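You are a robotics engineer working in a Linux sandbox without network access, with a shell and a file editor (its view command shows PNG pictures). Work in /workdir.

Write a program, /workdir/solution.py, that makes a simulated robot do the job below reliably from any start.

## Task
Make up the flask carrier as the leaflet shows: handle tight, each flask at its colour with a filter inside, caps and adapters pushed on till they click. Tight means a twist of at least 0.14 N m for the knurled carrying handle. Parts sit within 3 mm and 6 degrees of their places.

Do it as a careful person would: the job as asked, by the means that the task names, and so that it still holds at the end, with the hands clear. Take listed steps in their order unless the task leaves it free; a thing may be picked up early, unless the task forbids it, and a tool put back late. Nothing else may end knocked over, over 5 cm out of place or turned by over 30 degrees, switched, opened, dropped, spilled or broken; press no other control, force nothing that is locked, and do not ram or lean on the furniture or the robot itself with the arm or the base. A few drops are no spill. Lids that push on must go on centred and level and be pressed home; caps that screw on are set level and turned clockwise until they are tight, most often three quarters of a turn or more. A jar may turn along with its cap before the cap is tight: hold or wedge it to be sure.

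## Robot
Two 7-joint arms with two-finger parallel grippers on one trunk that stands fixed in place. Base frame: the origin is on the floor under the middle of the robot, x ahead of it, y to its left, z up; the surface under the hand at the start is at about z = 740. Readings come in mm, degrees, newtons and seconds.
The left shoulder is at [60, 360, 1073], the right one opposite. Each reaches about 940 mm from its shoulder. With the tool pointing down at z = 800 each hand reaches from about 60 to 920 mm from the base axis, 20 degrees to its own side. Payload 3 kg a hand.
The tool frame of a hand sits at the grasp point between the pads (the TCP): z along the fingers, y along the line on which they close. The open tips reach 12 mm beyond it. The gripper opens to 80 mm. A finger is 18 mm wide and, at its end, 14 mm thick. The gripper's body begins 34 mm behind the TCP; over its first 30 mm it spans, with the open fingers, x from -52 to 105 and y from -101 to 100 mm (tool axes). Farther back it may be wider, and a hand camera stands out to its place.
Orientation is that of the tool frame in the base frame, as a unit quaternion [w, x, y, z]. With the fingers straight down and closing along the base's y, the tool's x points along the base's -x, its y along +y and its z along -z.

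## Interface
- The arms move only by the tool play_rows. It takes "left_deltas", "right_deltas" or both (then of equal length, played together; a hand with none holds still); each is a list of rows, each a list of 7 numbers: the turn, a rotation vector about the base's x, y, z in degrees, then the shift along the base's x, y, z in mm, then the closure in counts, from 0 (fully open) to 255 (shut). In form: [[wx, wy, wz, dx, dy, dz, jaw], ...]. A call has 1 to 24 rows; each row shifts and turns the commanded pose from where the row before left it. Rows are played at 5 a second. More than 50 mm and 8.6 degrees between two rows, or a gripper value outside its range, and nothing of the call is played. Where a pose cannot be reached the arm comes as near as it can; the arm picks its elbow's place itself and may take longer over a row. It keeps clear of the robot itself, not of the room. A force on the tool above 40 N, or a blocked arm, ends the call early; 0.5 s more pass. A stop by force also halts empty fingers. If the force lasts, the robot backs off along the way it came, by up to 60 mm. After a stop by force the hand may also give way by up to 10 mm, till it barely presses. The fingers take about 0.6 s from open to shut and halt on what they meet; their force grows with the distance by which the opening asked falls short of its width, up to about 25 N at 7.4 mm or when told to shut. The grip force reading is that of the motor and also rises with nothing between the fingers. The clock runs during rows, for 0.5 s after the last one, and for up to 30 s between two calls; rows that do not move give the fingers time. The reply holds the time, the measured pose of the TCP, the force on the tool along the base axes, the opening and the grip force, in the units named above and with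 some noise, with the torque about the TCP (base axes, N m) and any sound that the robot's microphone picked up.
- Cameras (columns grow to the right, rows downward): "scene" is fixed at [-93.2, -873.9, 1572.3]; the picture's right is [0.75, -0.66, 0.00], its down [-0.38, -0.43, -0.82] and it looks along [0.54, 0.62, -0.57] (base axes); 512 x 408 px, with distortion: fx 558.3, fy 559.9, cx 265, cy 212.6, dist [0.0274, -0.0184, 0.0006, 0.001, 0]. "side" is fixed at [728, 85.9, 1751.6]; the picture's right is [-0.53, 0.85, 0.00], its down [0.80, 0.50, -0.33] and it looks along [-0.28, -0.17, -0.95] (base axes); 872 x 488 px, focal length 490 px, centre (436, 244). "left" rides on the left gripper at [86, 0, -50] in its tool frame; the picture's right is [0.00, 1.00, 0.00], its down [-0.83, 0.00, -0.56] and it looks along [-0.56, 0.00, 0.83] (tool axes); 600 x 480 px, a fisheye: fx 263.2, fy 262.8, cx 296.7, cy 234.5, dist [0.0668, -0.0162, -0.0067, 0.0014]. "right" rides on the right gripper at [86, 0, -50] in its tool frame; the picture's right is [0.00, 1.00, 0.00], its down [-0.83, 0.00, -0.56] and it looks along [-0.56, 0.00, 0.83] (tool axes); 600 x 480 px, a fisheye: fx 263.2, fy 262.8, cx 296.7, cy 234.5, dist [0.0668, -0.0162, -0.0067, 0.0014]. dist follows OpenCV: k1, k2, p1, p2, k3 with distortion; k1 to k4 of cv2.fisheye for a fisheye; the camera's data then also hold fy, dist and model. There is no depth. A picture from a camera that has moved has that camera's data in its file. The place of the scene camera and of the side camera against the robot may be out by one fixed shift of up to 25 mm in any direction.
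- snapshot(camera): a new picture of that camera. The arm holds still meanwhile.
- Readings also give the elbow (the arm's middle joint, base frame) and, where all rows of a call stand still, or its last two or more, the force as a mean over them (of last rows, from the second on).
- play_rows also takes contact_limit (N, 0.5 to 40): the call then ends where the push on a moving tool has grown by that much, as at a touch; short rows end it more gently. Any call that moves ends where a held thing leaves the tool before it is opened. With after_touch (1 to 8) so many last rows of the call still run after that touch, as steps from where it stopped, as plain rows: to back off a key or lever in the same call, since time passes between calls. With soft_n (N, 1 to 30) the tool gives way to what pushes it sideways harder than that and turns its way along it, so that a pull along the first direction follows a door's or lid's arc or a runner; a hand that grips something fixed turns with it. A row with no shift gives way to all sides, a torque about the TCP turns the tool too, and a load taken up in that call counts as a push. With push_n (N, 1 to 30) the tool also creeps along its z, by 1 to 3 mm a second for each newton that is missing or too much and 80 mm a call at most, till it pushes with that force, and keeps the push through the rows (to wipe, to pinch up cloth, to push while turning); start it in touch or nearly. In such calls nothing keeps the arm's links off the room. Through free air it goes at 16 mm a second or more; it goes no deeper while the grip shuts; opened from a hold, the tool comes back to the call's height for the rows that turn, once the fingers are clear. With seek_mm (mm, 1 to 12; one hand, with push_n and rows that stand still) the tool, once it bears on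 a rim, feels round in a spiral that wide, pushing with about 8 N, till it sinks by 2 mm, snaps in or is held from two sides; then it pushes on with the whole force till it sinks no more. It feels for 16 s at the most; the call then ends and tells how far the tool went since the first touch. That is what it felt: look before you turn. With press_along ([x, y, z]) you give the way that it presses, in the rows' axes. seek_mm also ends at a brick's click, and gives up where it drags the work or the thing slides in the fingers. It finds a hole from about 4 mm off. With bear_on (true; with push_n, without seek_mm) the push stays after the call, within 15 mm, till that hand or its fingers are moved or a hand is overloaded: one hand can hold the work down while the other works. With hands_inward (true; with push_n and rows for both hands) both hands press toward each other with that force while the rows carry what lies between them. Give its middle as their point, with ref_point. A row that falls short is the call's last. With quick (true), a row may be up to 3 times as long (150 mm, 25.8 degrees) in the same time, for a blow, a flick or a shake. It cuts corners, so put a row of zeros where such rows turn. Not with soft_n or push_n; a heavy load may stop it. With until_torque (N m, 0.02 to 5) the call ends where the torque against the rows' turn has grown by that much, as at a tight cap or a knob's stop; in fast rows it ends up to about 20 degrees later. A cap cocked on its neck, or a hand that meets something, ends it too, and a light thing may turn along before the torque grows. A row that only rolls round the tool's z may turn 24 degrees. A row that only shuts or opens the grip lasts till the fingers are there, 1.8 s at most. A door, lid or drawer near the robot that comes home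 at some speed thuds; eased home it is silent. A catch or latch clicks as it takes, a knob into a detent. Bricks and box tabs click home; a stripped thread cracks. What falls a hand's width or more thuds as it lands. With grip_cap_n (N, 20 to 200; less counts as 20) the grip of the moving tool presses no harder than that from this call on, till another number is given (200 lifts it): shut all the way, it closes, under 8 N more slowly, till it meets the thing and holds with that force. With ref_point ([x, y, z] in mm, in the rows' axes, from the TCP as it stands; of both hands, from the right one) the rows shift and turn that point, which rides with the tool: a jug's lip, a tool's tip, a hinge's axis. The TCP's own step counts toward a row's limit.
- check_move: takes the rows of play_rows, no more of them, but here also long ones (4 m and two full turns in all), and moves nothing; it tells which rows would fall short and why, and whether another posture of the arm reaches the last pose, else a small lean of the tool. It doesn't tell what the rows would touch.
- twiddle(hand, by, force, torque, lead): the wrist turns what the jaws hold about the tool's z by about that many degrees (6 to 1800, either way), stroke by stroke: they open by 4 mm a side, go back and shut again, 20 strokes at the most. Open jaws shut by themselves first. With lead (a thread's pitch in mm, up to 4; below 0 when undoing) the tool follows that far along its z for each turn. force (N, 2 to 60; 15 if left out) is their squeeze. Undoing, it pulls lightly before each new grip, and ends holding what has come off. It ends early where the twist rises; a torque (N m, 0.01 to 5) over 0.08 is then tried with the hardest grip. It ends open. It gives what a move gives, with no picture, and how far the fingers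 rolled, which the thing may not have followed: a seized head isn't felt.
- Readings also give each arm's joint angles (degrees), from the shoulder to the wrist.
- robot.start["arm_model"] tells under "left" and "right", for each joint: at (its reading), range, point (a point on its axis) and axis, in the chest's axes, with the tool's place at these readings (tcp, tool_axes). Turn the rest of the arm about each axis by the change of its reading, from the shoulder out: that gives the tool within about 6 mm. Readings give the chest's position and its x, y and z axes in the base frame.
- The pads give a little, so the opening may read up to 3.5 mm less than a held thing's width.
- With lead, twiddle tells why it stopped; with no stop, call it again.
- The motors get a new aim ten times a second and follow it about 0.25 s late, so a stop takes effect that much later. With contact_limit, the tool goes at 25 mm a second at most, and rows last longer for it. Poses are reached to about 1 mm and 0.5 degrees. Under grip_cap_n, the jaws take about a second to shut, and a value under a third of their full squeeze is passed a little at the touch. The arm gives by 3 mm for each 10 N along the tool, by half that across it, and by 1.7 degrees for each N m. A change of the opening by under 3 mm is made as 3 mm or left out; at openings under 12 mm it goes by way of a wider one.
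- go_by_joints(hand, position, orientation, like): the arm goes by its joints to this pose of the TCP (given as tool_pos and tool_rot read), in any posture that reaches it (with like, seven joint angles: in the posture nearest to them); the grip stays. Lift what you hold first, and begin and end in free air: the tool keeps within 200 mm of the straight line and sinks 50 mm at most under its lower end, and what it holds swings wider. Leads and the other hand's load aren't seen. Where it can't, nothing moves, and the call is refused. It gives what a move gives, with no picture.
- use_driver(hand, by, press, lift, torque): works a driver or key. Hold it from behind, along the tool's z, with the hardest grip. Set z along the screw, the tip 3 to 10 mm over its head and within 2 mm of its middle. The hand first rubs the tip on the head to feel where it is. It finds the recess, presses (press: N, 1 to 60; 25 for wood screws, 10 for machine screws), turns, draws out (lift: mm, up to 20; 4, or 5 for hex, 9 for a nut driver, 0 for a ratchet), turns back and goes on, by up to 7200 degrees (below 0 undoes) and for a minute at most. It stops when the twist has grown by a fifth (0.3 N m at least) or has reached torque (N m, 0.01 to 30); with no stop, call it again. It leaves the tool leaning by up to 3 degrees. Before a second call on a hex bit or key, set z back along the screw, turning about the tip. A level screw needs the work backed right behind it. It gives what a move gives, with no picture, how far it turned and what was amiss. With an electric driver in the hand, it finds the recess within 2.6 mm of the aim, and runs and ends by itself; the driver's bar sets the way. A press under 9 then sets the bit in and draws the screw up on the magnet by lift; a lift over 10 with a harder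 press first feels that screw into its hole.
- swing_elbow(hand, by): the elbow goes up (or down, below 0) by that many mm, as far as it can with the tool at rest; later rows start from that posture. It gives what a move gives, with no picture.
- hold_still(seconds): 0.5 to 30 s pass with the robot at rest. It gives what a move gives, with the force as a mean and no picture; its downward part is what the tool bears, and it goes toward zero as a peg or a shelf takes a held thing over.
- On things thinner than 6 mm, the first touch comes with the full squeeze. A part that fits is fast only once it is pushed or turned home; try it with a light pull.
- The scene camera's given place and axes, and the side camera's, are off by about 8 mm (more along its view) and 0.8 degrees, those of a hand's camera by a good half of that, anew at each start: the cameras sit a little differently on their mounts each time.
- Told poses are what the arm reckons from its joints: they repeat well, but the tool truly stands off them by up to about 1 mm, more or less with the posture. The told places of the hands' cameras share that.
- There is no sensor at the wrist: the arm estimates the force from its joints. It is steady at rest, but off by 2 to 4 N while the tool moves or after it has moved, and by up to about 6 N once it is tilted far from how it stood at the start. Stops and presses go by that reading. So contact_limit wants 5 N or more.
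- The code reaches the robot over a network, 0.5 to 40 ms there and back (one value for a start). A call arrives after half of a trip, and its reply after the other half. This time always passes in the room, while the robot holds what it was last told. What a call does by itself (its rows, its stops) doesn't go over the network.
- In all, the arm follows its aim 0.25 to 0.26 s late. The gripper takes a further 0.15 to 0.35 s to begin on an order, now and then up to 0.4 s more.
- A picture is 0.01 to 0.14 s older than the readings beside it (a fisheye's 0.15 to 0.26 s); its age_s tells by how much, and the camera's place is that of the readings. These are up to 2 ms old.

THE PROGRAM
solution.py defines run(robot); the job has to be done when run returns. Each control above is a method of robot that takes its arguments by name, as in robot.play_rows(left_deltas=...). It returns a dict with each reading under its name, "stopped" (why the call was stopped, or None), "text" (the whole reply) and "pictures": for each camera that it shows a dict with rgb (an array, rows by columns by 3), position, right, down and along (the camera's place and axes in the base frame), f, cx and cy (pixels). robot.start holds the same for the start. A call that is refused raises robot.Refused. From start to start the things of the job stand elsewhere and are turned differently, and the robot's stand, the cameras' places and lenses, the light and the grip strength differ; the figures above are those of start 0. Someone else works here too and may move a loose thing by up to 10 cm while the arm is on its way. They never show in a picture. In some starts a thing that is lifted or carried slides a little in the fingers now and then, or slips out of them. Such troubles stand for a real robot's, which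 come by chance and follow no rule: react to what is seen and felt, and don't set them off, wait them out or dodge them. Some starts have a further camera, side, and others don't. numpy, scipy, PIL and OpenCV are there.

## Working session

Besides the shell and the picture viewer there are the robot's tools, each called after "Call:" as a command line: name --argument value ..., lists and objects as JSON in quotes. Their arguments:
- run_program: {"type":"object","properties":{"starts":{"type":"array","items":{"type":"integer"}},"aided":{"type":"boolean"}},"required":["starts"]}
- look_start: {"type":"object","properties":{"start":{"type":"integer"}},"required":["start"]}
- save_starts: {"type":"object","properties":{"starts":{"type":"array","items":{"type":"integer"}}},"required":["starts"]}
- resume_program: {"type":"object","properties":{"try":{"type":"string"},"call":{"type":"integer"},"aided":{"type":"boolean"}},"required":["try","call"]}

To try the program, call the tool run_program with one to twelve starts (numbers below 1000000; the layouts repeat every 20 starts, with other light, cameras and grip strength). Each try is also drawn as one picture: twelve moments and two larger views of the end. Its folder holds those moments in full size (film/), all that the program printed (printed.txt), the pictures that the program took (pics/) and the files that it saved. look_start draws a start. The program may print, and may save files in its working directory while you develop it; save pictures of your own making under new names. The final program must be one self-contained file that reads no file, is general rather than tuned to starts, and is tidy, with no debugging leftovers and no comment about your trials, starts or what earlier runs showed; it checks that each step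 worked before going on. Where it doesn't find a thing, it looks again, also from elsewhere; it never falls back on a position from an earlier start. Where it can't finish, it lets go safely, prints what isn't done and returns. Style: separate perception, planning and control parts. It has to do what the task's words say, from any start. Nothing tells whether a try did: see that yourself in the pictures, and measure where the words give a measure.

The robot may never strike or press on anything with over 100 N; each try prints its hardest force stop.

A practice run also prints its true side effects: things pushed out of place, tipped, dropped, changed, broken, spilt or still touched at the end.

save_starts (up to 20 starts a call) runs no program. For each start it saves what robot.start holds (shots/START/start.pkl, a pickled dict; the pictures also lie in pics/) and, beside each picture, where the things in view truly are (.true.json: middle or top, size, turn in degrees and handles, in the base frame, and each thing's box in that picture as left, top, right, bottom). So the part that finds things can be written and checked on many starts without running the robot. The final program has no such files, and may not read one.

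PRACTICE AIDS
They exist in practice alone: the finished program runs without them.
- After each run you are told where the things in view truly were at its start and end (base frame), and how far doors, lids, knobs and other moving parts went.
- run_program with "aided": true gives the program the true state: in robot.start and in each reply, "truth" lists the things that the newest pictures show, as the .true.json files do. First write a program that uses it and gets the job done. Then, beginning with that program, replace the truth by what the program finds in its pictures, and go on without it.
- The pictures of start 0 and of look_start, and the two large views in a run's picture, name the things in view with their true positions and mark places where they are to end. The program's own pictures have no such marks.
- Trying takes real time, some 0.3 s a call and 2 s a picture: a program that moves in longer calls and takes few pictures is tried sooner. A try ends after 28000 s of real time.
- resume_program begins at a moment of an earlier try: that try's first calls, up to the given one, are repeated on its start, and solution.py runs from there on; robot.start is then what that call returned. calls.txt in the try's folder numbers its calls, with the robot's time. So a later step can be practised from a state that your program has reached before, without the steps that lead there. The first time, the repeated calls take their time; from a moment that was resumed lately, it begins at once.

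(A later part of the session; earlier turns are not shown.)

```bash
cd /workdir && cat src/d_scene.py
```

```text
FLAT = (4, 4, 0.01, 0.01, 0.01, 2)  # slack of a thing that can only slide and turn on the bench
BENCH = np.array([[250.0, -580.0], [930.0, 470.0]])  # where the things of the job may be


def round_about(point, reach):
    """The part of the bench within reach of a point, as its two corners."""
    return np.clip([point[:2] - reach, point[:2] + reach], *BENCH)


def right_way_round(T, views, others):
    """Of an adapter's pose and the same turned end for end, the one whose flange is where the pictures show it."""
    def merit(U):
        flange = fit(FLANGE, U, views, np.ones(6), pose(apply(U, FLANGE.middle)), others)
        return quality(ADAPTER, U, views, others) + quality(FLANGE, flange, views, others)
    return max((T, fit(ADAPTER, T @ END_FOR_END, views, (1.5, 1.5, 1, 3, 3, 3), others=others, rough=True)), key=merit)


class Scene:
    """What is known of the bench: the carrier with what is seated on it, the loose parts, and the rest."""

    def __init__(self):
        self.carrier = self.tray = self.mat = self.leaflet = None
        self.loose = []
        self.seated = {}  # by (kind, colour of the well); the handle's colour is None

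    def things(self, *without):
        everything = [self.carrier, self.tray, self.mat, self.leaflet, *self.loose, *self.seated.values()]
        return [thing for thing in everything if thing is not None and thing not in without]

    def loose_of(self, kind):
        return [thing for thing in self.loose if thing.kind is kind]

    def stack(self, colour):
        """What is seated in one well, from the bottom up."""
        return [thing for (_, well), thing in self.seated.items() if well == colour]

    def support(self, kind, colour):
        """The thing that takes a part."""
        if kind is ADAPTER_KIND:
            return self.seated[CAP_KIND, colour]
        return self.seated[FLASK_KINDS[colour], colour] if kind in (FILTER_KIND, CAP_KIND) else self.carrier

    def goal(self, kind, colour):
        """Where a part belongs. Adapters lean away from the carrier's labels."""
        T, support = self.carrier.pose @ pose((WELL_X.get(colour, 0.0), 0, kind.seat)), self.support(kind, colour)
        if support is not self.carrier:
            T[:2, 3] = apply(support.pose, support.shape.solids[-1].b)[:2]
        return T

    def bench(self):
        """Two corners of the stretch round the fixtures that is sure to be bench."""
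        fixtures = np.vstack([thing.skin for thing in (self.carrier, self.tray, self.mat) if thing])[:, :2]
        return np.array([fixtures.min(axis=0) - (30, 150), fixtures.max(axis=0) + (100, 0)])

    def on_bench(self, points):
        low, high = self.bench()
        return ((points[:, :2] > low) & (points[:, :2] < high)).all(axis=1)

    def resting_places(self, corners, spacing):
        """A grid of points on the bench, the mat, the tray and the carrier."""
        places = grid((*corners[0], TABLE_Z), (*corners[1], TABLE_Z), spacing)
        for thing in (self.mat, self.tray, self.carrier):
            for solid in thing.shape.solids if thing else ():
                local = apply(inverse(thing.pose), places)
                local[:, 2] = solid.high[2] - 1
                places[solid.holds(local), 2] = TABLE_Z + solid.high[2]
        return places

    def settled(self, thing):
        """The pose that a part takes when it comes to rest on the surface beneath its middle."""
        R = thing.pose[:3, :3]
        R = swing(R @ resting_up(thing.shape, R[2]), Z) @ R
        return resting_on(thing.shape, R, self.resting_places([thing.middle[:2]] * 2, 1.0)[0])

    def find_fixture(self, shape, turns, corners, views, sure):
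        """The carrier, the tray, the mat or the leaflet, or None."""
        places = grid((*corners[0], TABLE_Z), (*corners[1], TABLE_Z), 6.0 if shape in (CARRIER, LEAFLET) else 4.0)
        poses = [fit(shape, T, views, FLAT, rough=True) for T in itertools.islice(candidates(shape, turns, places, views[:2], 2), 4)]
        best = max(poses, key=lambda T: quality(shape, T, views))
        return Thing(shape, best) if quality(shape, best, views) >= sure else None

    def move_carrier(self, T):
        change = T @ inverse(self.carrier.pose)
        for thing in (self.carrier, *self.seated.values()):
            thing.pose = rigid(change @ thing.pose)

    def find_carrier(self, views, corners, turns):
        found = self.find_fixture(CARRIER, turns, corners, views, 0.33)
        if found and self.carrier:
            self.move_carrier(found.pose)
        self.carrier = self.carrier or found
        return found is not None

    def confirm_carrier(self, view, held=()):
        """Corrects the carrier's pose by a new view. False if it is not there."""
        others = self.things(self.carrier) + list(held)
        T = fit(CARRIER, self.carrier.pose, [view], (1.5, 1.5, 0.01, 0.01, 0.01, 0.5), others=others)
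        if quality(CARRIER, T, [view], others) < 0.2:
            return False
        self.move_carrier(T)
        return True

    def _standing_in_holes(self, kind):
        """Yields guesses at parts of this kind that stand in the block's holes."""
        if kind is HANDLE_KIND:
            guesses = [pose(HANDLE_HOLE)]
        else:
            guesses = [pose(hole - X, turn(Y, 4) @ turn(Z, -90)) for hole in ADAPTER_HOLES if kind is ADAPTER_KIND]
        for guess in guesses if self.tray else ():
            yield Thing(kind.shape, self.tray.pose @ guess, kind, in_hole=True)

    def _refit(self, thing, views, rough=False, slack=None):
        """Fits a loose part to some views, as far as it can have shifted and turned where it lies."""
        others, frame, views = self.things(thing), None, nearest_views(views, thing.middle, 5)
        if thing.in_hole:
            slack, frame = (0.7, 0.7, 0.3, 1, 1, 4 if thing.kind is ADAPTER_KIND else 0.01), pose(thing.pose[:3, 3])
        thing.pose = fit(thing.shape, thing.pose, views, slack, frame, others, rough)
        if thing.kind is ADAPTER_KIND and not thing.in_hole:
            thing.pose = right_way_round(thing.pose, views, others)
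        return quality(thing.shape, thing.pose, views, others)

    def _lying_about(self, kind, turns, views, corners):
        """Yields guesses at parts of this kind that rest somewhere in one of the given ways, the likeliest first."""
        places = self.resting_places(corners, 2.5 if turns is UPRIGHT else 4.0)
        if self.leaflet:
            local = apply(inverse(self.leaflet.pose), places)
            places = places[(np.abs(local[:, 1]) > 230) | (local[:, 2] > 22)]
        for T in candidates(kind.shape, turns, places, views, 3) if len(places) else ():
            yield Thing(kind.shape, T, kind)

    def _clashes(self, thing, share):
        """Whether a part would be the twin of one that is known, or have more than a share of it inside another thing."""
        twins = [other for other in self.loose_of(thing.kind) if np.linalg.norm(other.middle - thing.middle) < 16]
        solid = [other for other in self.things(thing, self.mat) if not (thing.in_hole and other is self.tray)]
        return bool(twins) or any(other.holds(thing.skin + 3 * Z * (other.kind is None)).mean() > share for other in solid)

    def discover(self, kind, views, corners, total):
        """Adds loose parts of a kind, as some views show them, till there are so many."""
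        for turns in [None] + kind.rests:
            tilt = {FILTER_KIND: 12, CAP_KIND: 6}.get(kind, 0.3) if turns is UPRIGHT else 10
            slack = (2.5, 2.5, 3, tilt, tilt, 0.01 if turns is UPRIGHT else 6)
            guesses = self._lying_about(kind, turns, views, corners) if turns else self._standing_in_holes(kind)
            guesses = (guess for guess in guesses if not self._clashes(guess, 0.3))
            for _ in range(3):
                batch = itertools.islice(guesses, 7 if len(self.loose_of(kind)) < total else 0)
                found = [(self._refit(thing, views, True, slack), thing) for thing in batch]
                for merit, thing in sorted(found, key=lambda entry: -entry[0]):
                    if len(self.loose_of(kind)) < total and merit >= thing.sure and not self._clashes(thing, 0.15):
                        self.loose.append(thing)

    def confirm(self, thing, views):
        """Corrects a loose part's pose by close views. False if it is no longer there."""
        spin = 0.01 if thing.kind is not ADAPTER_KIND and thing.tilt < 45 else 3
        tilt = 0.2 if thing.kind in FLASK_KINDS.values() and thing.tilt < 10 else 1.5 * len(views)
        loosely = (0.8 * len(views), tilt, tilt, spin)
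        guesses, trials = [(thing.pose, (1.5, 1.5, *loosely), 1.15), (thing.pose, (7, 7, *loosely), 1.0)], []
        if thing.tilt > 10:
            guesses.append((self.settled(thing), (3, 3, 0.2, 0.3, 0.3, spin), 1.3))
        for guess, slack, favour in guesses:
            trial = Thing(thing.shape, guess, thing.kind, thing.in_hole)
            self.loose[self.loose.index(thing)] = trial
            merit = self._refit(trial, views, slack[0] > 2, slack)
            self.loose[self.loose.index(trial)] = thing
            trials.append((merit * favour, merit, trial.pose))
        _, merit, T = max(trials, key=lambda entry: entry[0])
        if merit >= 0.8 * thing.sure:
            thing.pose = T
        return merit >= 0.8 * thing.sure

    def confirm_held(self, thing, grip, *views):
        """Corrects the pose of a part that may have slid, swung or rolled between the pads. The first view is its hand's."""
        others, hand, trials = self.things(thing), views[0].tool, []
        narrowed = views[0].opening / grip.width if thing.kind.squash else 1.0
        squash = hand @ np.diag([1, narrowed, 1, 1]) @ inverse(hand)
        axis = thing.pose[:3, :3] @ grip.axis
        across = unit(np.cross(hand[:3, 1], axis))
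        frame = pose(apply(thing.pose, grip.point), np.column_stack([across, np.cross(axis, across), axis]))
        roll = 4.0 if thing.kind is ADAPTER_KIND else 0.01
        for slack, favour in (((0.3, 0.2, 0.3, 0.3, 0.6, roll), 1.2), ((3, 0.3, 5, 1, 8, 2 * roll), 1.0),
                              ((6, 0.3, 9, 1, 16, 3 * roll), 0.9)):
            T = fit(thing.shape, squash @ thing.pose, views, slack, frame, others, rough=favour <= 1)
            merit = quality(thing.shape, T, views, others)
            trials.append((merit * favour, merit, T))
        _, merit, T = max(trials, key=lambda entry: entry[0])
        thing.pose = rigid(inverse(squash) @ T)
        return merit

    def confirm_support(self, thing, view, held):
        """Corrects by a view where a seated part stands in the play of its well."""
        others = self.things(thing) + [held]
        T = fit(thing.shape, thing.pose, [view], (1.2, 1.2, 0.2, 0.2, 0.2, 0.01), others=others)
        if quality(thing.shape, T, [view], others) >= 0.7 * thing.kind.sure:
            thing.pose = T

    def confirm_seated(self, thing, views):
        """Measures how a part sits that has just been put in its place. False if it is not there."""
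        others, trials = self.things(thing), []
        roll = 6.0 if thing.kind is ADAPTER_KIND else 0.01
        for slack, favour in (((1, 1, 0.6, 0.6, 0.6, roll), 1.25), ((1.5, 1.5, 4, 6, 6, 2 * roll), 1.0)):
            T = fit(thing.shape, thing.pose, views, slack, pose(thing.pose[:3, 3]), others, rough=favour == 1)
            merit = quality(thing.shape, T, views, others)
            trials.append((merit * favour, merit, T))
        _, merit, T = max(trials, key=lambda entry: entry[0])
        if merit >= 0.7 * thing.kind.sure:
            thing.pose = T
        return merit >= 0.7 * thing.kind.sure

    def flaw(self, thing, colour):
        """What is wrong with how a seated part sits, or None."""
        off = inverse(self.goal(thing.kind, colour)) @ thing.pose
        if abs(off[2, 3]) > 2.7:
            return f"it sits {off[2, 3]:.0f} mm too high"
        if thing.tilt > 4:
            return f"it leans by {thing.tilt:.0f} degrees"
        if thing.kind is ADAPTER_KIND and abs(heading(off[:3, 0])) > 2.5:
            return f"it is turned by {heading(off[:3, 0]):.0f} degrees"
        return None
```

```bash
cd /workdir && cat src/e_planning.py
```

```text
# ======================================================================================
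# Planning
# ======================================================================================

SIDES = {"left": 1.0, "right": -1.0}
STANDOFF = 60.0  # a grasp is looked at from this far back along the tool
HANDOVER = np.array([500.0, 0.0, 1010.0])


class Reach:
    """How far an arm's joints stay from their ends at a tool pose, in the best posture with the elbow up."""

    def __init__(self, side, model, chest):
        points, axes, tcp = np.array(model["point"]), np.array(model["axis"]), np.array(model["tcp"])
        tool_z, forearm = unit(tcp - points[6]), points[4] - points[3]
        self.shoulder = points[1] + chest
        self.upper, self.fore = np.linalg.norm(points[3] - points[1]), np.linalg.norm(forearm)
        self.kink = np.radians(angle_between(forearm, axes[4] * np.sign(axes[4] @ forearm)))
        self.length, self.offset = (tcp - points[5]) @ tool_z, np.linalg.norm(np.cross(tcp - points[5], tool_z))
        low, high = model["range"][6]
        rolls = np.tile(np.linspace(low, high, 42), 2)[:, None]  # each roll of the hand leaves two postures
        self.branch = np.repeat([-1, 1], 42)[:, None]
        self.rolls, self.roll_margin = np.radians(rolls) * np.sign(axes[6] @ tool_z), np.minimum(rolls - low, high - rolls)

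    def solve(self, tools):
        """For poses of the tool: the margin in degrees (below 0 is out of reach), the wrists and the elbows."""
        def dot(a, b):
            return np.sum(a * b, axis=-1, keepdims=True)
        x, y, z, tcp = (tools[:, None, :3, column] for column in range(4))
        out = np.sin(self.rolls) * y - np.cos(self.rolls) * x
        wrist = tcp - self.length * z - self.offset * out
        span = np.linalg.norm(wrist - self.shoulder, axis=-1, keepdims=True)
        along = (wrist - self.shoulder) / span
        dip = np.arccos(np.clip((span ** 2 + self.fore ** 2 - self.upper ** 2) / (2 * span * self.fore), -1, 1))
        share = np.cos(dip + self.kink) / np.hypot(dot(z, along), dot(out, along))
        bend = np.arctan2(dot(out, along), dot(z, along)) + self.branch * np.arccos(np.clip(share, -1, 1))
        forearm = np.cos(bend) * z + np.sin(bend) * out
        bulge = unit(dot(forearm, along) * along - forearm)
        swivel = angle_between(bulge, Z - along[..., 2:] * along)[..., None]
        wring = angle_between(np.cross(out, z), np.cross(bulge, along))[..., None]
        margins = np.min(np.broadcast_arrays(
            self.roll_margin - swivel / 2, 95 - np.abs(wrap(np.degrees(bend), 62) - 62), 135 - wring, 70 - 1.5 * swivel,
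            np.where(np.abs(share) > 1.02, -90, 90),
            (self.upper + self.fore - 12 - span) / 2 - swivel / 4, (span - 230) / 2 - swivel / 4), axis=0)[..., 0]
        best = np.arange(len(tools)), np.argmax(np.minimum(margins, 40) - swivel[..., 0] / 10, axis=1)
        elbow = wrist - self.fore * (along * np.cos(dip) - bulge * np.sin(dip))
        return margins[best], wrist[best], elbow[best]

    def margin(self, *tools):
        return self.solve(np.array(tools))[0].min()

    def balls(self, tool):
        """Middles of balls of 65 mm radius that cover the wrist and the forearm."""
        _, wrist, elbow = self.solve(tool[None])
        return np.linspace(wrist[0], elbow[0], 5)


def corners_of(boxes, grow=0.0):
    return np.array([[box.low - grow, box.high + grow] for box in boxes])


HAND_BULK = corners_of(HAND_BODY + [HAND_CAMERA], 2.0)
HAND_SKIN = np.vstack([box.skin(12.0) for box in HAND_BODY + [HAND_CAMERA]])


def hand_boxes(opening, swept=0.0):
    """The hand's boxes as pairs of corners; swept covers its way back along the tool too."""
    boxes = np.vstack([corners_of(fingers(opening)), HAND_BULK])
    boxes[:, 0, 2] -= swept
    return boxes


def hand_skin(tool, opening):
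    return apply(tool, np.vstack([HAND_SKIN] + [box.skin(4.0) for box in fingers(opening)]))


def lowest_point(boxes, T):
    return T[2, 3] + (boxes * T[2, :3]).min(axis=1).sum(axis=1).min()


def gap(boxes, T, cloud, bench=True):
    """The least distance (at most 30) from boxes at a pose to a cloud of points and to the bench."""
    local, least = (cloud - T[:3, 3]) @ T[:3, :3], 30.0
    local = local[((local > boxes[:, 0].min(axis=0) - least) & (local < boxes[:, 1].max(axis=0) + least)).all(axis=1)]
    if len(local):
        outside = np.maximum(boxes[:, 0, None] - local, local - boxes[:, 1, None])
        least = min(least, (np.linalg.norm(np.maximum(outside, 0), axis=2) + np.minimum(outside.max(axis=2), 0)).min())
    return min(least, lowest_point(boxes, T) - TABLE_Z) if bench else least


def backed(tool, distance):
    return shifted(tool, -distance * tool[:3, 2])


def between(start, end, count, laps=0):
    """Poses from start to end: the lean of the tool and its turn round the vertical change evenly."""
    def split(T):
        lean = swing(-Z, T[:3, 2])
        return rotation_vector(lean), heading((lean.T @ T[:3, :3] @ DOWN)[:, 0])
    (lean0, yaw0), (lean1, yaw1) = split(start), split(end)
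    yaw = wrap(yaw1 - yaw0)
    yaw -= 360 * laps * np.sign(yaw)
    return [pose(start[:3, 3] + part * (end[:3, 3] - start[:3, 3]),
                 turn(lean0 + part * (lean1 - lean0), 1.0) @ turn(Z, yaw0 + part * yaw) @ DOWN)
            for part in np.linspace(0, 1, count + 1)[1:]]


@dataclass
class Grasp:
    side: str
    grip: Grip
    tool: np.ndarray  # the tool's pose in the base frame
    opening: float
    cost: float


HANDING_COST, MOVING_COST, SLIDING_COST, VAGUE_COST = 10.0, 26.0, 34.0, 70.0  # of the detours that may follow a grasp


class Planner:
    """Chooses grasps, viewpoints and ways that the arms reach and that keep clear of the things."""

    def __init__(self, scene, arms):
        self.scene, self.arms = scene, arms
        self.shunned = []  # tool poses at which a grasp has failed, or that an arm did not get to

    def distrust(self, *tools):
        """The cost of trying poses like those that have failed."""
        return 8.0 * sum(close(tool, failed, 80, 18) for tool in tools for failed in self.shunned)

    def cloud(self, *without):
        return np.vstack([np.empty((0, 3))] + [thing.skin for thing in self.scene.things(*without)])

    def other_arm(self, side):
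        """Points on the other arm's hand and forearm."""
        arm = self.arms[other(side)]
        ball = 65 * unit(Box((-1, 1), (-1, 1), (-1, 1)).skin(0.6))
        return np.vstack([hand_skin(arm.pose, arm.opening)] + [middle + ball for middle in arm.reach.balls(arm.pose)])

    def room(self, side, tool, boxes, cloud):
        """The least distance from a hand and its forearm to a cloud and to the bench."""
        least = gap(boxes, tool, cloud)
        balls = self.arms[side].reach.balls(tool)
        high = cloud[cloud[:, 2] > balls[:, 2].min() - 100]
        if len(high):
            least = min(least, np.linalg.norm(high - balls[:, None], axis=2).min() - 65)
        return min(least, balls[:, 2].min() - 65 - TABLE_Z)

    def _ranked(self, side, tools, costs, judge, present=None, least=6.0):
        """Those of some tool poses that are in reach by the least margin and that the judge lets pass, the cheapest first.

        The judge gets a pose's index and gives None, or a further cost with a finding. Yields the whole cost and that
        finding. Turning away from the present pose, or else from facing ahead, costs a little too.
        """
        reach, tools = self.arms[side].reach, np.array(tools).reshape(-1, 4, 4)
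        leans = angle_between(tools[:, :3, 2], -Z)
        chosen, queue = np.flatnonzero(leans < 65), []
        if len(chosen):
            margins = np.minimum(reach.solve(tools[chosen])[0], reach.solve(pose(70 * Z) @ tools[chosen])[0])
            for i, margin in zip(chosen[margins > least], margins[margins > least]):
                ahead = turn(Z, heading(tools[i, :3, 3] - reach.shoulder)) @ DOWN if present is None else present[:3, :3]
                turned = np.degrees(np.arccos(np.clip((np.sum(tools[i, :3, :3] * ahead) - 1) / 2, -1, 1)))
                cost = costs[i] + (leans[i] / 30) ** 2 + max(0, 35 - margin) / 8 + max(0, 14 - margin)
                cost += turned / (90 if present is None else 25)
                heapq.heappush(queue, (cost, i, None))
        while queue:
            cost, i, verdict = heapq.heappop(queue)
            if verdict:
                yield cost, verdict[1]
            elif verdict := judge(i):
                heapq.heappush(queue, (cost + verdict[0] + self.distrust(tools[i]), i, verdict))

    def grasps(self, side, thing, grips, present=None):
        """The grasps on a part as it lies, the best first. Grips is a dict of the grips to try with a cost for each."""
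        own, cloud = thing.skin, self.cloud(thing)
        cloud = cloud[np.linalg.norm(cloud - thing.middle, axis=1) < 450]
        near = cloud[np.linalg.norm(cloud - thing.middle, axis=1) < 130]
        options = [(grip, tool) for grip in grips for tool in grip.tools(thing.pose)]

        def judge(i):
            grip, tool = options[i]
            shut, verdicts = corners_of(fingers(grip.width + 1)), []
            if gap(shut, tool, near) < 0.5 or gap(shut, tool, own, False) < -1.8:
                return None
            lifted = min(gap(hand_boxes(grip.width), shifted(tool, rise * Z), cloud) for rise in (15, 35, 60))
            for play in grip.plays:
                boxes = hand_boxes(grip.width + play, STANDOFF)
                room = min(lifted, self.room(side, backed(tool, 4.0), boxes, cloud))
                if room > -0.5 and gap(boxes, tool, near) > -0.5 and gap(boxes, tool, own, False) > 0.5:
                    verdicts.append((60 / (room + 1.5) ** 2 + (grip.plays[0] - play) / 4, (grip, tool, grip.width + play)))
                    if room > 4:
                        break
            return min(verdicts, key=lambda verdict: verdict[0], default=None)

        costs = [grip.cost + grips[grip] for grip, _ in options]
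        for cost, finding in self._ranked(side, [tool for _, tool in options], costs, judge, present):
            yield Grasp(side, *finding, cost)

    def seating(self, side, kind, colour, held, width, present=None, least=1.0):
        """The cost and the best tool pose at which a part held like this (its pose in the tool frame) is seated."""
        cloud, goal = self.cloud(*self.scene.stack(colour)), self.scene.goal(kind, colour)
        spins = [0.0] if kind is ADAPTER_KIND else np.arange(0.0, 360, 15)
        if present is not None and kind is not ADAPTER_KIND:
            now = present @ held
            spins += heading((swing(now[:3, 2], Z) @ now[:3, :3])[:, 0]) - heading(goal[:3, 0])
        tools = [goal @ pose(R=turn(Z, spin)) @ inverse(held) for spin in spins]

        def judge(i):
            room = min([self.room(side, tools[i], hand_boxes(width + 9, STANDOFF), cloud)]
                       + [gap(hand_boxes(width), shifted(tools[i], rise * Z), cloud) for rise in (15, 35, 60)])
            return (10 / room, tools[i]) if room > 1 else None

        return next(self._ranked(side, tools, np.zeros(len(tools)), judge, present, least), None)

    def seatable(self, kind, colour):
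        """For each hand, the grips with which it can seat a part, with the costs of that."""
        found = {side: {grip: self.seating(side, kind, colour, inverse(grip.tools()[0]), grip.width, least=7.0)
                        for grip in kind.seating_grips} for side in SIDES}
        return {side: {grip: seating[0] for grip, seating in found[side].items() if seating} for side in SIDES}

    def plan(self, thing, seatable, sides=tuple(SIDES), present=None, final=False):
        """The grasp that best brings a loose part on toward its place, with the whole cost, or None.

        The part may go there straight, by way of the other hand, or (unless final) first into the open to be taken anew.
        """
        kind, best, most = thing.kind, None, np.inf
        every_grip, every_press = dict.fromkeys(kind.grips, 0.0), dict.fromkeys(() if thing.in_hole else kind.presses, 0.0)

        def can_hand_over(grasp):
            return self.handing(grasp.side, thing, inverse(grasp.tool) @ thing.pose, grasp.grip, seatable[other(grasp.side)])

        def can_move(grasp):
            return self.setting_down(grasp.side, thing, inverse(grasp.tool) @ thing.pose, grasp.grip, seatable)

        def can_slide(grasp):
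            return self.sliding(grasp.side, thing, grasp.tool)

        def can_loosen(grasp):
            return self.loosening(grasp.side, thing, grasp.tool)

        ways = [(0.0, side, seatable[side], None, 1) for side in sides]
        ways += [(HANDING_COST, side, dict.fromkeys(kind.passing_grips, min(seatable[other(side)].values())), can_hand_over, 20)
                 for side in sides if seatable[other(side)]]
        if not final:
            ways += [(MOVING_COST, side, every_grip, can_move, 6) for side in sides]
            ways += [(SLIDING_COST, side, every_press, can_slide, 12) for side in sides]
            ways += [(VAGUE_COST, side, every_grip, None, 1) for side in sides]
            ways += [(VAGUE_COST + 10, side, every_press, can_loosen, 12) for side in sides]
        for detour, side, grips, works, tries in ways:
            for grasp in itertools.islice(self.grasps(side, thing, grips, present), tries if detour < most else 0):
                grasp.cost += detour
                if grasp.cost >= most:
                    break
                if works is None or works(grasp) is not None:
                    best, most = grasp, grasp.cost
                    break
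        return best

    def handing(self, side, thing, held, grip, new_grips):
        """The giving hand's pose and the other hand's grasp for a hand-over to one of some grips (with costs), or None."""
        taker, options, cloud = other(side), [], self.cloud(thing)
        giver = inverse(held)  # all is first worked out in the part's frame
        giver_skin = np.vstack([hand_skin(backed(giver, back), grip.width + 10) for back in (0, 25)])
        for new_grip in sorted(new_grips, key=lambda new: new.cost + new_grips[new])[:8]:
            for tool in new_grip.tools():
                room = gap(hand_boxes(new_grip.width + 14, STANDOFF), tool, giver_skin, False)
                if room > 2.5 and angle_between(tool[:3, 2], giver[:3, 2]) > 55:
                    options += [(new_grip.cost + new_grips[new_grip] + 10 / room + cost, new_grip, T @ giver, T @ tool)
                                for cost, T in self._meetings(side, giver, tool)]
        for cost, new_grip, giving, taking in sorted(options, key=lambda option: option[0] + self.distrust(*option[2:]))[:40]:
            apart = np.linalg.norm(self.arms[side].reach.balls(giving)[:, None] - self.arms[taker].reach.balls(taking), axis=2)
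            if apart.min() > 170 and min(gap(hand_boxes(40), T, cloud) for T in (giving, taking)) > 20:
                return giving, Grasp(taker, new_grip, taking, new_grip.width + 14, cost)
        return None

    def _meetings(self, side, giver, taker):
        """Poses of the part, with their costs, at which both hands reach it, each from its own side."""
        inward = unit(SIDES[side] * (taker[:3, 2] - giver[:3, 2]))
        onward = unit(taker[:3, 2] + giver[:3, 2] + 0.01 * giver[:3, 0])
        onward = unit(onward - onward @ inward * inward)
        own = np.column_stack([np.cross(onward, inward), inward, -onward])
        turns = [turn(Z, yaw) @ turn(Y, -pitch) @ own.T for yaw in (-30, 0, 30) for pitch in (-40, -20, 0, 20, 40)]
        poses = np.array([pose(HANDOVER - R @ taker[:3, 3], R) for R in turns])
        margins = np.minimum(self.arms[side].reach.solve(poses @ giver)[0], self.arms[other(side)].reach.solve(poses @ taker)[0])
        return [(max(0, 50 - margin) / 6, T) for margin, T in zip(margins, poses) if margin > 10]

    def open_places(self, cloud):
        """Points, well apart, on free stretches of the bench among the fixtures and on the tray, with how free they are."""
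        scene = self.scene
        places = scene.resting_places(scene.bench() + ((70, 0), (-70, 0)), 10.0)
        free = np.zeros(len(places))
        for level in (TABLE_Z, TABLE_Z + SHEET):
            here = places[:, 2] == level
            others = np.vstack([places[~here], cloud[cloud[:, 2] > level + 1]] + [thing.skin for thing in [scene.mat] if thing])
            free[here] = np.minimum(cKDTree(others[:, :2]).query(places[here, :2])[0], 80)
        kept = []
        for i in np.argsort(-free):
            if free[i] > 35 and all(np.linalg.norm(places[i] - places[j]) > 70 for j in kept):
                kept.append(i)
        return places[kept], free[kept]

    def setting_down(self, side, thing, held, grip, seatable=None, anyhow=False):
        """The tool pose at which a held part lies in the open, so that it can go on from there if seatable is given.

        With anyhow it is stood there just as it hangs, even if it will topple.
        """
        cloud, up, options, costs = self.cloud(thing), -held[2, :3], [], []
        if not anyhow:
            stands = thing.kind.rests[0] is UPRIGHT and abs(up[2]) > 0.6
            up = np.sign(up[2]) * Z if stands else resting_up(thing.shape, up)
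        rest, boxes = swing(up, Z) if up[2] > -0.99 else DOWN, hand_boxes(grip.width + 18)
        for (place, free), R in itertools.product(zip(*self.open_places(cloud)), yaws(45)):
            T = resting_on(thing.shape, R @ rest, place)
            drop = 1 + max(0.0, place[2] - lowest_point(boxes, T @ inverse(held)))
            if drop < 12:
                options.append((T, shifted(T @ inverse(held), drop * Z)))
                costs.append((80 - free) / 10 + np.linalg.norm(place - thing.middle) / 200 + drop)

        tries = iter(range(1, 16))

        def judge(i):
            T, tool = options[i]
            laid = Thing(thing.shape, T, thing.kind)
            around = cloud[cloud[:, 2] > laid.skin[:, 2].min()]
            if len(around) and cKDTree(laid.skin).query(around, distance_upper_bound=10)[0].min() < 10:
                return None
            if self.room(side, backed(tool, 5.0), hand_boxes(grip.width + 18, STANDOFF), around) < 4:
                return None
            return (0.0, tool) if seatable is None or (next(tries, None) and self.plan(laid, seatable, final=True)) else None

        best = next(self._ranked(side, [tool for _, tool in options], costs, judge), None)

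    def slides(self, side, thing, tool):
        """Yields the ways along which a part that is pressed at this tool pose can be slid, the easiest first.

        Each has its cost, the room round the part at its end, and its level steps.
        """
        cloud, skin, boxes = self.cloud(thing), thing.skin[::3], hand_boxes(1.0)
        cloud = cloud[np.linalg.norm(cloud - thing.middle, axis=1) < 500]
        tool = shifted(tool, min(0.0, (self.scene.settled(thing) - thing.pose)[2, 3]) * Z)
        tree = cKDTree(cloud[cloud[:, 2] > skin[:, 2].min() + 1])

        def buried(shift):
            return sum(other.holds(skin + shift + 2.5 * Z).sum() for other in self.scene.things(thing)
                       if np.linalg.norm(other.middle - thing.middle - shift) < other.shape.reach + thing.shape.reach)

        def passable(shift):
            return (self.scene.on_bench(skin + shift).all() and self.arms[side].reach.margin(shifted(tool, shift)) > -1
                    and gap(boxes, shifted(tool, shift), cloud, False) > least_gap and buried(shift) <= most_buried)

        least_gap, most_buried = min(4.0, gap(boxes, tool, cloud, False) - 0.5), buried(0 * Z)
        queue, seen = [(0.0, (0, 0), np.empty((0, 3)))], {(0, 0)}
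        while queue:
            cost, cell, steps = heapq.heappop(queue)
            free = tree.query(skin + steps.sum(axis=0))[0].min()
            yield cost, free, steps
            for step in itertools.product((-1, 0, 1), repeat=2):
                onward, way = tuple(np.add(cell, step)), np.vstack([steps, (8.0 * step[0], 8.0 * step[1], 0)])
                if onward not in seen and np.hypot(*onward) < 30:
                    seen.add(onward)
                    if passable(way.sum(axis=0)):
                        heapq.heappush(queue, (cost + np.linalg.norm(way[-1]) * (1 + 12 / (free + 2)), onward, way))

    def sliding(self, side, thing, tool):
        """The level steps that slide a pressed part to where it can be gripped, or None."""
        tried = [0 * Z]
        for cost, free, steps in self.slides(side, thing, tool):
            if free > max(10, 30 - cost / 20) and np.linalg.norm(tried - steps.sum(axis=0), axis=1).min() > 24:
                tried.append(steps.sum(axis=0))
                if self.lies_open(thing, tried[-1]):
                    return steps
                if len(tried) > 12:
                    break
        return None

    def loosening(self, side, thing, tool):
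        """The level steps that slide a pressed part to where it has the most room, or None if that is hardly more."""
        ways = list(itertools.islice(self.slides(side, thing, tool), 300))
        _, free, steps = max(ways, key=lambda way: way[1] - way[0] / 40)
        return steps if free > ways[0][1] + 6 else None

    def lies_open(self, thing, shift):
        """Whether there would be ample room to grip a part after a level shift."""
        before, grips = thing.pose, dict.fromkeys(thing.kind.grips, 0.0)
        thing.pose = shifted(before, shift)
        thing.pose = self.scene.settled(thing)
        costs = [grasp.cost for side in SIDES for grasp in itertools.islice(self.grasps(side, thing, grips), 1)]
        thing.pose = before
        return min(costs, default=np.inf) < 9

    def viewpoint(self, side, target, distance, yaw, slant, lowest=0.0):
        """A tool pose from which the camera sees a target, about as asked, or None."""
        cloud, arm = np.vstack([self.cloud(), self.other_arm(side)]), self.arms[side]
        for further, veer in itertools.product((0, 25, 50, 90, 140), (0, 25, -25)):
            R = turn(Z, yaw + veer) @ turn(Y, max(0.0, 22 - slant)) @ DOWN
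            sight = turn(Z, yaw + veer) @ turn(Y, -slant) @ -Z
            tool = pose(target - (distance + further) * sight - R @ HAND_CAMERA_AT, R)
            if tool[2, 3] >= lowest and arm.reach.margin(tool) > 8 and self.room(side, tool, self._load(side), cloud) > 15:
                return tool
        return None

    def _load(self, side):
        """The boxes of a hand as it is now, with what it holds."""
        arm = self.arms[side]
        if arm.part is None:
            return hand_boxes(80.0)
        skin = apply(arm.held, arm.part.shape.skin)
        return np.vstack([hand_boxes(arm.opening), [[skin.min(axis=0), skin.max(axis=0)]]])

    def routes(self, side, end, opening=None):
        """Clear ways, the hand turning one way round and then the other. Each has legs of poses: up, across and down.

        A long way passes over the height of all loose things, since they may have been moved.
        """
        arm = self.arms[side]
        start, cloud = arm.pose, np.vstack([self.cloud(arm.part), self.other_arm(side)])
        boxes = self._load(side) if arm.part or opening is None else np.vstack([hand_boxes(opening), hand_boxes(arm.opening)])
        ends = min(self.room(side, T, boxes, cloud) for T in (start, end))
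        top, far = max(start[2, 3], end[2, 3]), np.linalg.norm((end - start)[:2, 3]) > 100
        floor = max((thing.skin[:, 2].max() for thing in self.scene.loose), default=TABLE_Z) if far else TABLE_Z
        for laps in sorted((0, 1), key=lambda laps: -min(arm.reach.margin(*between(start, end, 24, laps)), 3.0)):
            for height in [None] + list(np.arange(top, max(top, 1130) + 1, 20)):
                over = [T if height is None else shifted(T, (height - T[2, 3]) * Z) for T in (start, end)]
                count = 2 + int(np.linalg.norm(over[1][:3, 3] - over[0][:3, 3]) / 20
                                + np.linalg.norm(rotation_vector(end[:3, :3] @ start[:3, :3].T)) / 8) + 24 * laps
                across = between(*over, count, laps)
                need = min(14.0, ends - 1) if height is None and count < 5 else 14.0
                if all(min(lowest_point(boxes, T) - floor, self.room(side, T, boxes, cloud)) > need for T in across[:-1]):
                    yield [across] if height is None else [[over[0]], across, [end]]
                    break


def other(side):
    return "left" if side == "right" else "right"
```

```bash
cd /workdir && cat src/f_control.py
```

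```text
# ======================================================================================
# Control
# ======================================================================================

STILL = np.zeros(6)  # a row that does not move
GIVE = 0.3  # mm by which the arm gives along the tool for each newton
TIGHT = 0.14  # N m
PROBES = np.diff(np.vstack([0 * X] + [radius * spokes(Z, radius, 1.6) for radius in (1.5, 3.0, 4.5)]), axis=0)


class Setback(Exception):
    """A move or a step did not end as planned."""


class NoWay(Setback):
    """There is no clear way along which an arm gets to a pose."""


class Link:
    """The robot, with its newest readings."""

    def __init__(self, robot):
        self.robot, self.readings = robot, robot.start

    def call(self, control, **arguments):
        try:
            self.readings = getattr(self.robot, control)(**arguments)
        except self.robot.Refused as refusal:
            raise Setback(f"the robot refused {control}: {refusal}") from refusal
        return self.readings["stopped"]


def rows_along(start, poses, stride):
    """Rows of turn and shift that lead from one pose through others, gently at both ends."""
    path = np.array([start, *poses])
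    places, turns = path[:, :3, 3], Rotation.from_matrix(path[:, :3, :3])
    efforts = np.maximum(np.linalg.norm(np.diff(places, axis=0), axis=1) / stride,
                         np.degrees((turns[1:] * turns[:-1].inv()).magnitude()) / 7.5)
    marks = np.cumsum([0, *(efforts + 1e-6)])
    paces = np.ones(int(np.ceil(marks[-1] + 1.2)) if marks[-1] > 0.2 else 1)
    paces[[0, -1]] = 0.4
    stations = np.minimum(np.cumsum([0, *paces]) / paces.sum() * marks[-1], marks[-1])
    places = np.column_stack([np.interp(stations, marks, column) for column in places.T])
    turns = Slerp(marks, turns)(stations)
    return list(np.hstack([(turns[1:] * turns[:-1].inv()).as_rotvec(degrees=True), np.diff(places, axis=0)]))


class Arm:
    """One arm with its hand and its camera. While it holds a part, held is that part's pose in the tool frame."""

    def __init__(self, link, side):
        start = link.readings
        self.link, self.side = link, side
        self.reach = Reach(side, start["arm_model"][side], np.array(start["chest position"]))
        self.camera = Camera(start["pictures"][side])
        self.jaw, self.easy_posture = 0, self.reading("joint angles").tolist()
        self.part = self.grip = self.held = None

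    def reading(self, name):
        return np.array(self.link.readings[f"{self.side}_{name}"], float)

    @property
    def pose(self):
        return pose(self.reading("tool_pos"), Rotation.from_quat(np.roll(self.reading("tool_rot"), -1)).as_matrix())

    @property
    def opening(self):
        return float(self.reading("gripper_width"))

    def look(self):
        picture = self.link.robot.snapshot(camera=self.side)["pictures"][self.side]
        return View(self.camera, picture, self.pose, self.opening)

    def play(self, steps, **options):
        """Plays rows of turn and shift, and keeps track of the part in the hand. Gives why they were stopped, or None."""
        for first in range(0, len(steps), 24):
            rows = [[*map(float, step), self.jaw] for step in steps[first:first + 24]]
            stopped = self.link.call("play_rows", **{self.side + "_deltas": rows}, **options)
            if self.part:
                self.part.pose = self.pose @ self.held
                if stopped:
                    self.link.call("hold_still", seconds=0.8)
                if self.opening < 0.5 * self.grip.width:
                    self.part = None
                    raise Setback("the part slipped out of the hand")
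            if stopped:
                return stopped
        return None

    def can_follow(self, legs):
        """Whether the robot reckons that the arm, as it stands now, gets along these legs."""
        path = [self.pose] + [T for leg in legs for T in leg[::-1 - len(leg) // 20][::-1]]
        rows = [[*map(float, (*rotation_vector(B[:3, :3] @ A[:3, :3].T), *(B - A)[:3, 3])), self.jaw]
                for A, B in zip(path, path[1:])]
        return f"{self.side} hand would fall short" not in self.link.robot.check_move(**{self.side + "_deltas": rows})

    def unwind(self, end):
        """Rises to the height of a pose in free air, and goes there by its joints, into an easy posture."""
        self.play(rows_along(self.pose, [shifted(self.pose, (end[2, 3] - self.pose[2, 3]) * Z)], 35.0) + [STILL])
        self.link.call("go_by_joints", hand=self.side, position=end[:3, 3].tolist(), like=self.easy_posture,
                       orientation=np.roll(Rotation.from_matrix(end[:3, :3]).as_quat(), 1).tolist())
        self.play([STILL])

    def follow(self, legs, stride=45.0):
        """Goes along legs, each a list of poses, and makes sure that the last pose is reached."""
        stride, start, end, steps = min(stride, 35.0) if self.part else stride, self.pose, legs[-1][-1], []
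        for leg in legs:
            if not close(start, leg[-1], 0.2, 0.1):
                steps += rows_along(start, leg, stride)
                start = leg[-1]
        stopped = self.play(steps + [STILL])
        if not stopped and not close(self.pose, end, 3, 1.5):
            stopped = self.play(rows_along(self.pose, [end], 15.0) + [STILL])
        if stopped or not close(self.pose, end, 3, 1.5):
            raise Setback(f"the {self.side} arm did not get there: {stopped or 'it fell short'}")

    def move(self, end, stride=25.0):
        self.follow([[end]], stride)

    def settle(self, end):
        """Goes to a pose close by, as exactly as the arm can."""
        for _ in range(3):
            if not close(self.pose, end, 0.45, 0.25):
                self.move(end, 15.0)

    def creep(self, end):
        """Goes slowly to a pose, or till the hand touches something. Gives by how much it falls short."""
        way = unit(end[:3, 3] - self.pose[:3, 3])
        self.play(rows_along(self.pose, [end], 8.0) + [STILL], contact_limit=8.0)
        return (end[:3, 3] - self.pose[:3, 3]) @ way

    def set_jaws(self, opening):
        """Asks for an opening; the fingers follow during the next rows."""
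        self.jaw = int(round(255 * (1 - min(opening, 80.0) / 80)))

    def shut(self, opening=0.0):
        self.set_jaws(opening)
        if self.play([STILL] * 3):
            self.play([STILL] * 3)

    def let_go(self, opening):
        self.part = None
        self.set_jaws(opening)
        self.play([STILL] * 3)

    def take(self, part, grasp):
        """From the standoff, goes round a part and shuts the fingers on it."""
        standoff = backed(grasp.tool, STANDOFF)
        self.set_jaws(grasp.opening)
        self.move(standoff)
        self.move(backed(grasp.tool, 28.0))
        self.settle(backed(grasp.tool, 28.0))
        short = self.creep(grasp.tool)
        end = backed(grasp.tool, short) if short > 1.2 else grasp.tool
        if short < 2.5:
            self.move(end)
            self.shut(grasp.grip.width * (1 - part.kind.squash) if part.kind.squash else 0.0)
            if -5.5 < self.opening - grasp.grip.width < 3.5:
                self.part, self.grip, self.held = part, grasp.grip, inverse(end) @ part.pose
                return
        found = f"the fingers shut to {self.opening:.0f} mm" if short < 2.5 else f"the hand touched {short:.0f} mm early"
        self.let_go(grasp.opening)
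        self.move(standoff)
        raise Setback(found)

    def slide(self, tool, steps):
        """From the standoff, sets the shut fingertips on a part and slides it by some level steps. Gives how far it went."""
        self.move(backed(tool, STANDOFF))
        self.move(backed(tool, 14.0))
        self.creep(tool)
        on_top, start = self.creep(shifted(self.pose, -9 * Z)) > 1, self.pose
        for first in range(0, len(steps), 3):
            rows = [STILL] * 2 + [np.array([0, 0, 0, *step / 2]) for step in steps[first:first + 3] for _ in range(2)]
            on_top = on_top and not self.play(rows, push_n=8.0, press_along=[0, 0, -1])
            on_top = on_top and self.pose[2, 3] > tool[2, 3] - 11
        way = (self.pose - start)[:3, 3] * (1, 1, 0)
        self.move(shifted(self.pose, 8 * Z), 8.0)
        self.move(backed(self.pose, STANDOFF))
        return way

    def feel(self, *shifts):
        """Goes by some small shifts. Gives the upward force on the tool there."""
        self.play([np.array([0, 0, 0, *shift]) for shift in shifts] + [STILL, STILL])
        return self.reading("mean force")[2]

    def lower(self, depth, entry, lowest, force):
        """Feeds the held part step by step toward its seat, which lies so deep below.

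        It ends where the part is as low as asked or bears with the force asked. Where the part fails to enter, it is
        lifted and tried at spots ever farther round. Gives the height over the seat, and whether the part clicked
        there. The load is taken off again.
        """
        seat, clicked, probes = self.pose[2, 3] - depth, False, list(PROBES)
        unloaded, load = self.feel(-1.5 * Z), 0.0
        for _ in range(60 + len(probes)):
            height = self.pose[2, 3] - seat
            entering = height > entry - 4
            bears = load > min(force, 8.0 if entering else 14.0 if clicked else force)
            if height < lowest + 0.4 or (bears and not (entering and probes)):
                break
            if bears:
                lift = GIVE * load + 2
                load = self.feel(lift * Z, 0 * Z, probes.pop(0), 0 * Z, -lift / 2 * Z, -lift / 2 * Z) - unloaded
            else:
                step = 1.2 if load > 7 or height < max(lowest, 0) + 4 else 2.0 if entering or load > 4 else 3.5
                load = self.feel(-min(step, height - lowest) * Z) - unloaded
            clicked |= "snap" in self.link.readings.get("heard", "") and self.pose[2, 3] - seat < 8
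        if load > 3:
            self.feel(GIVE * (load - 2) * Z)
        return height, clicked

    def twist_felt(self, count, enough=np.inf):
        """The torque about the vertical during some small clockwise turns, which end early once it is high enough."""
        readings = []
        while len(readings) < 3 or (len(readings) < count and np.mean(readings[-3:]) < enough):
            self.play([np.array([0, 0, -1.2, 0, 0, 0]), STILL])
            readings.append(self.reading("torque")[2])
        return np.mean(readings[-4:])

    def screw_down(self):
        """Turns the held handle clockwise till it bears well over the twist that counts as tight. True if it does."""
        opening, self.part = self.grip.width + 12, None
        for _ in range(4):
            if self.link.call("twiddle", hand=self.side, by=900, force=20, torque=0.2, lead=1.5):
                idle = self.twist_felt(5)
                self.shut()
                borne = self.twist_felt(8, idle + 2 * TIGHT) - idle
                self.let_go(opening)
                if borne > 1.5 * TIGHT:
                    return True
        return False
```

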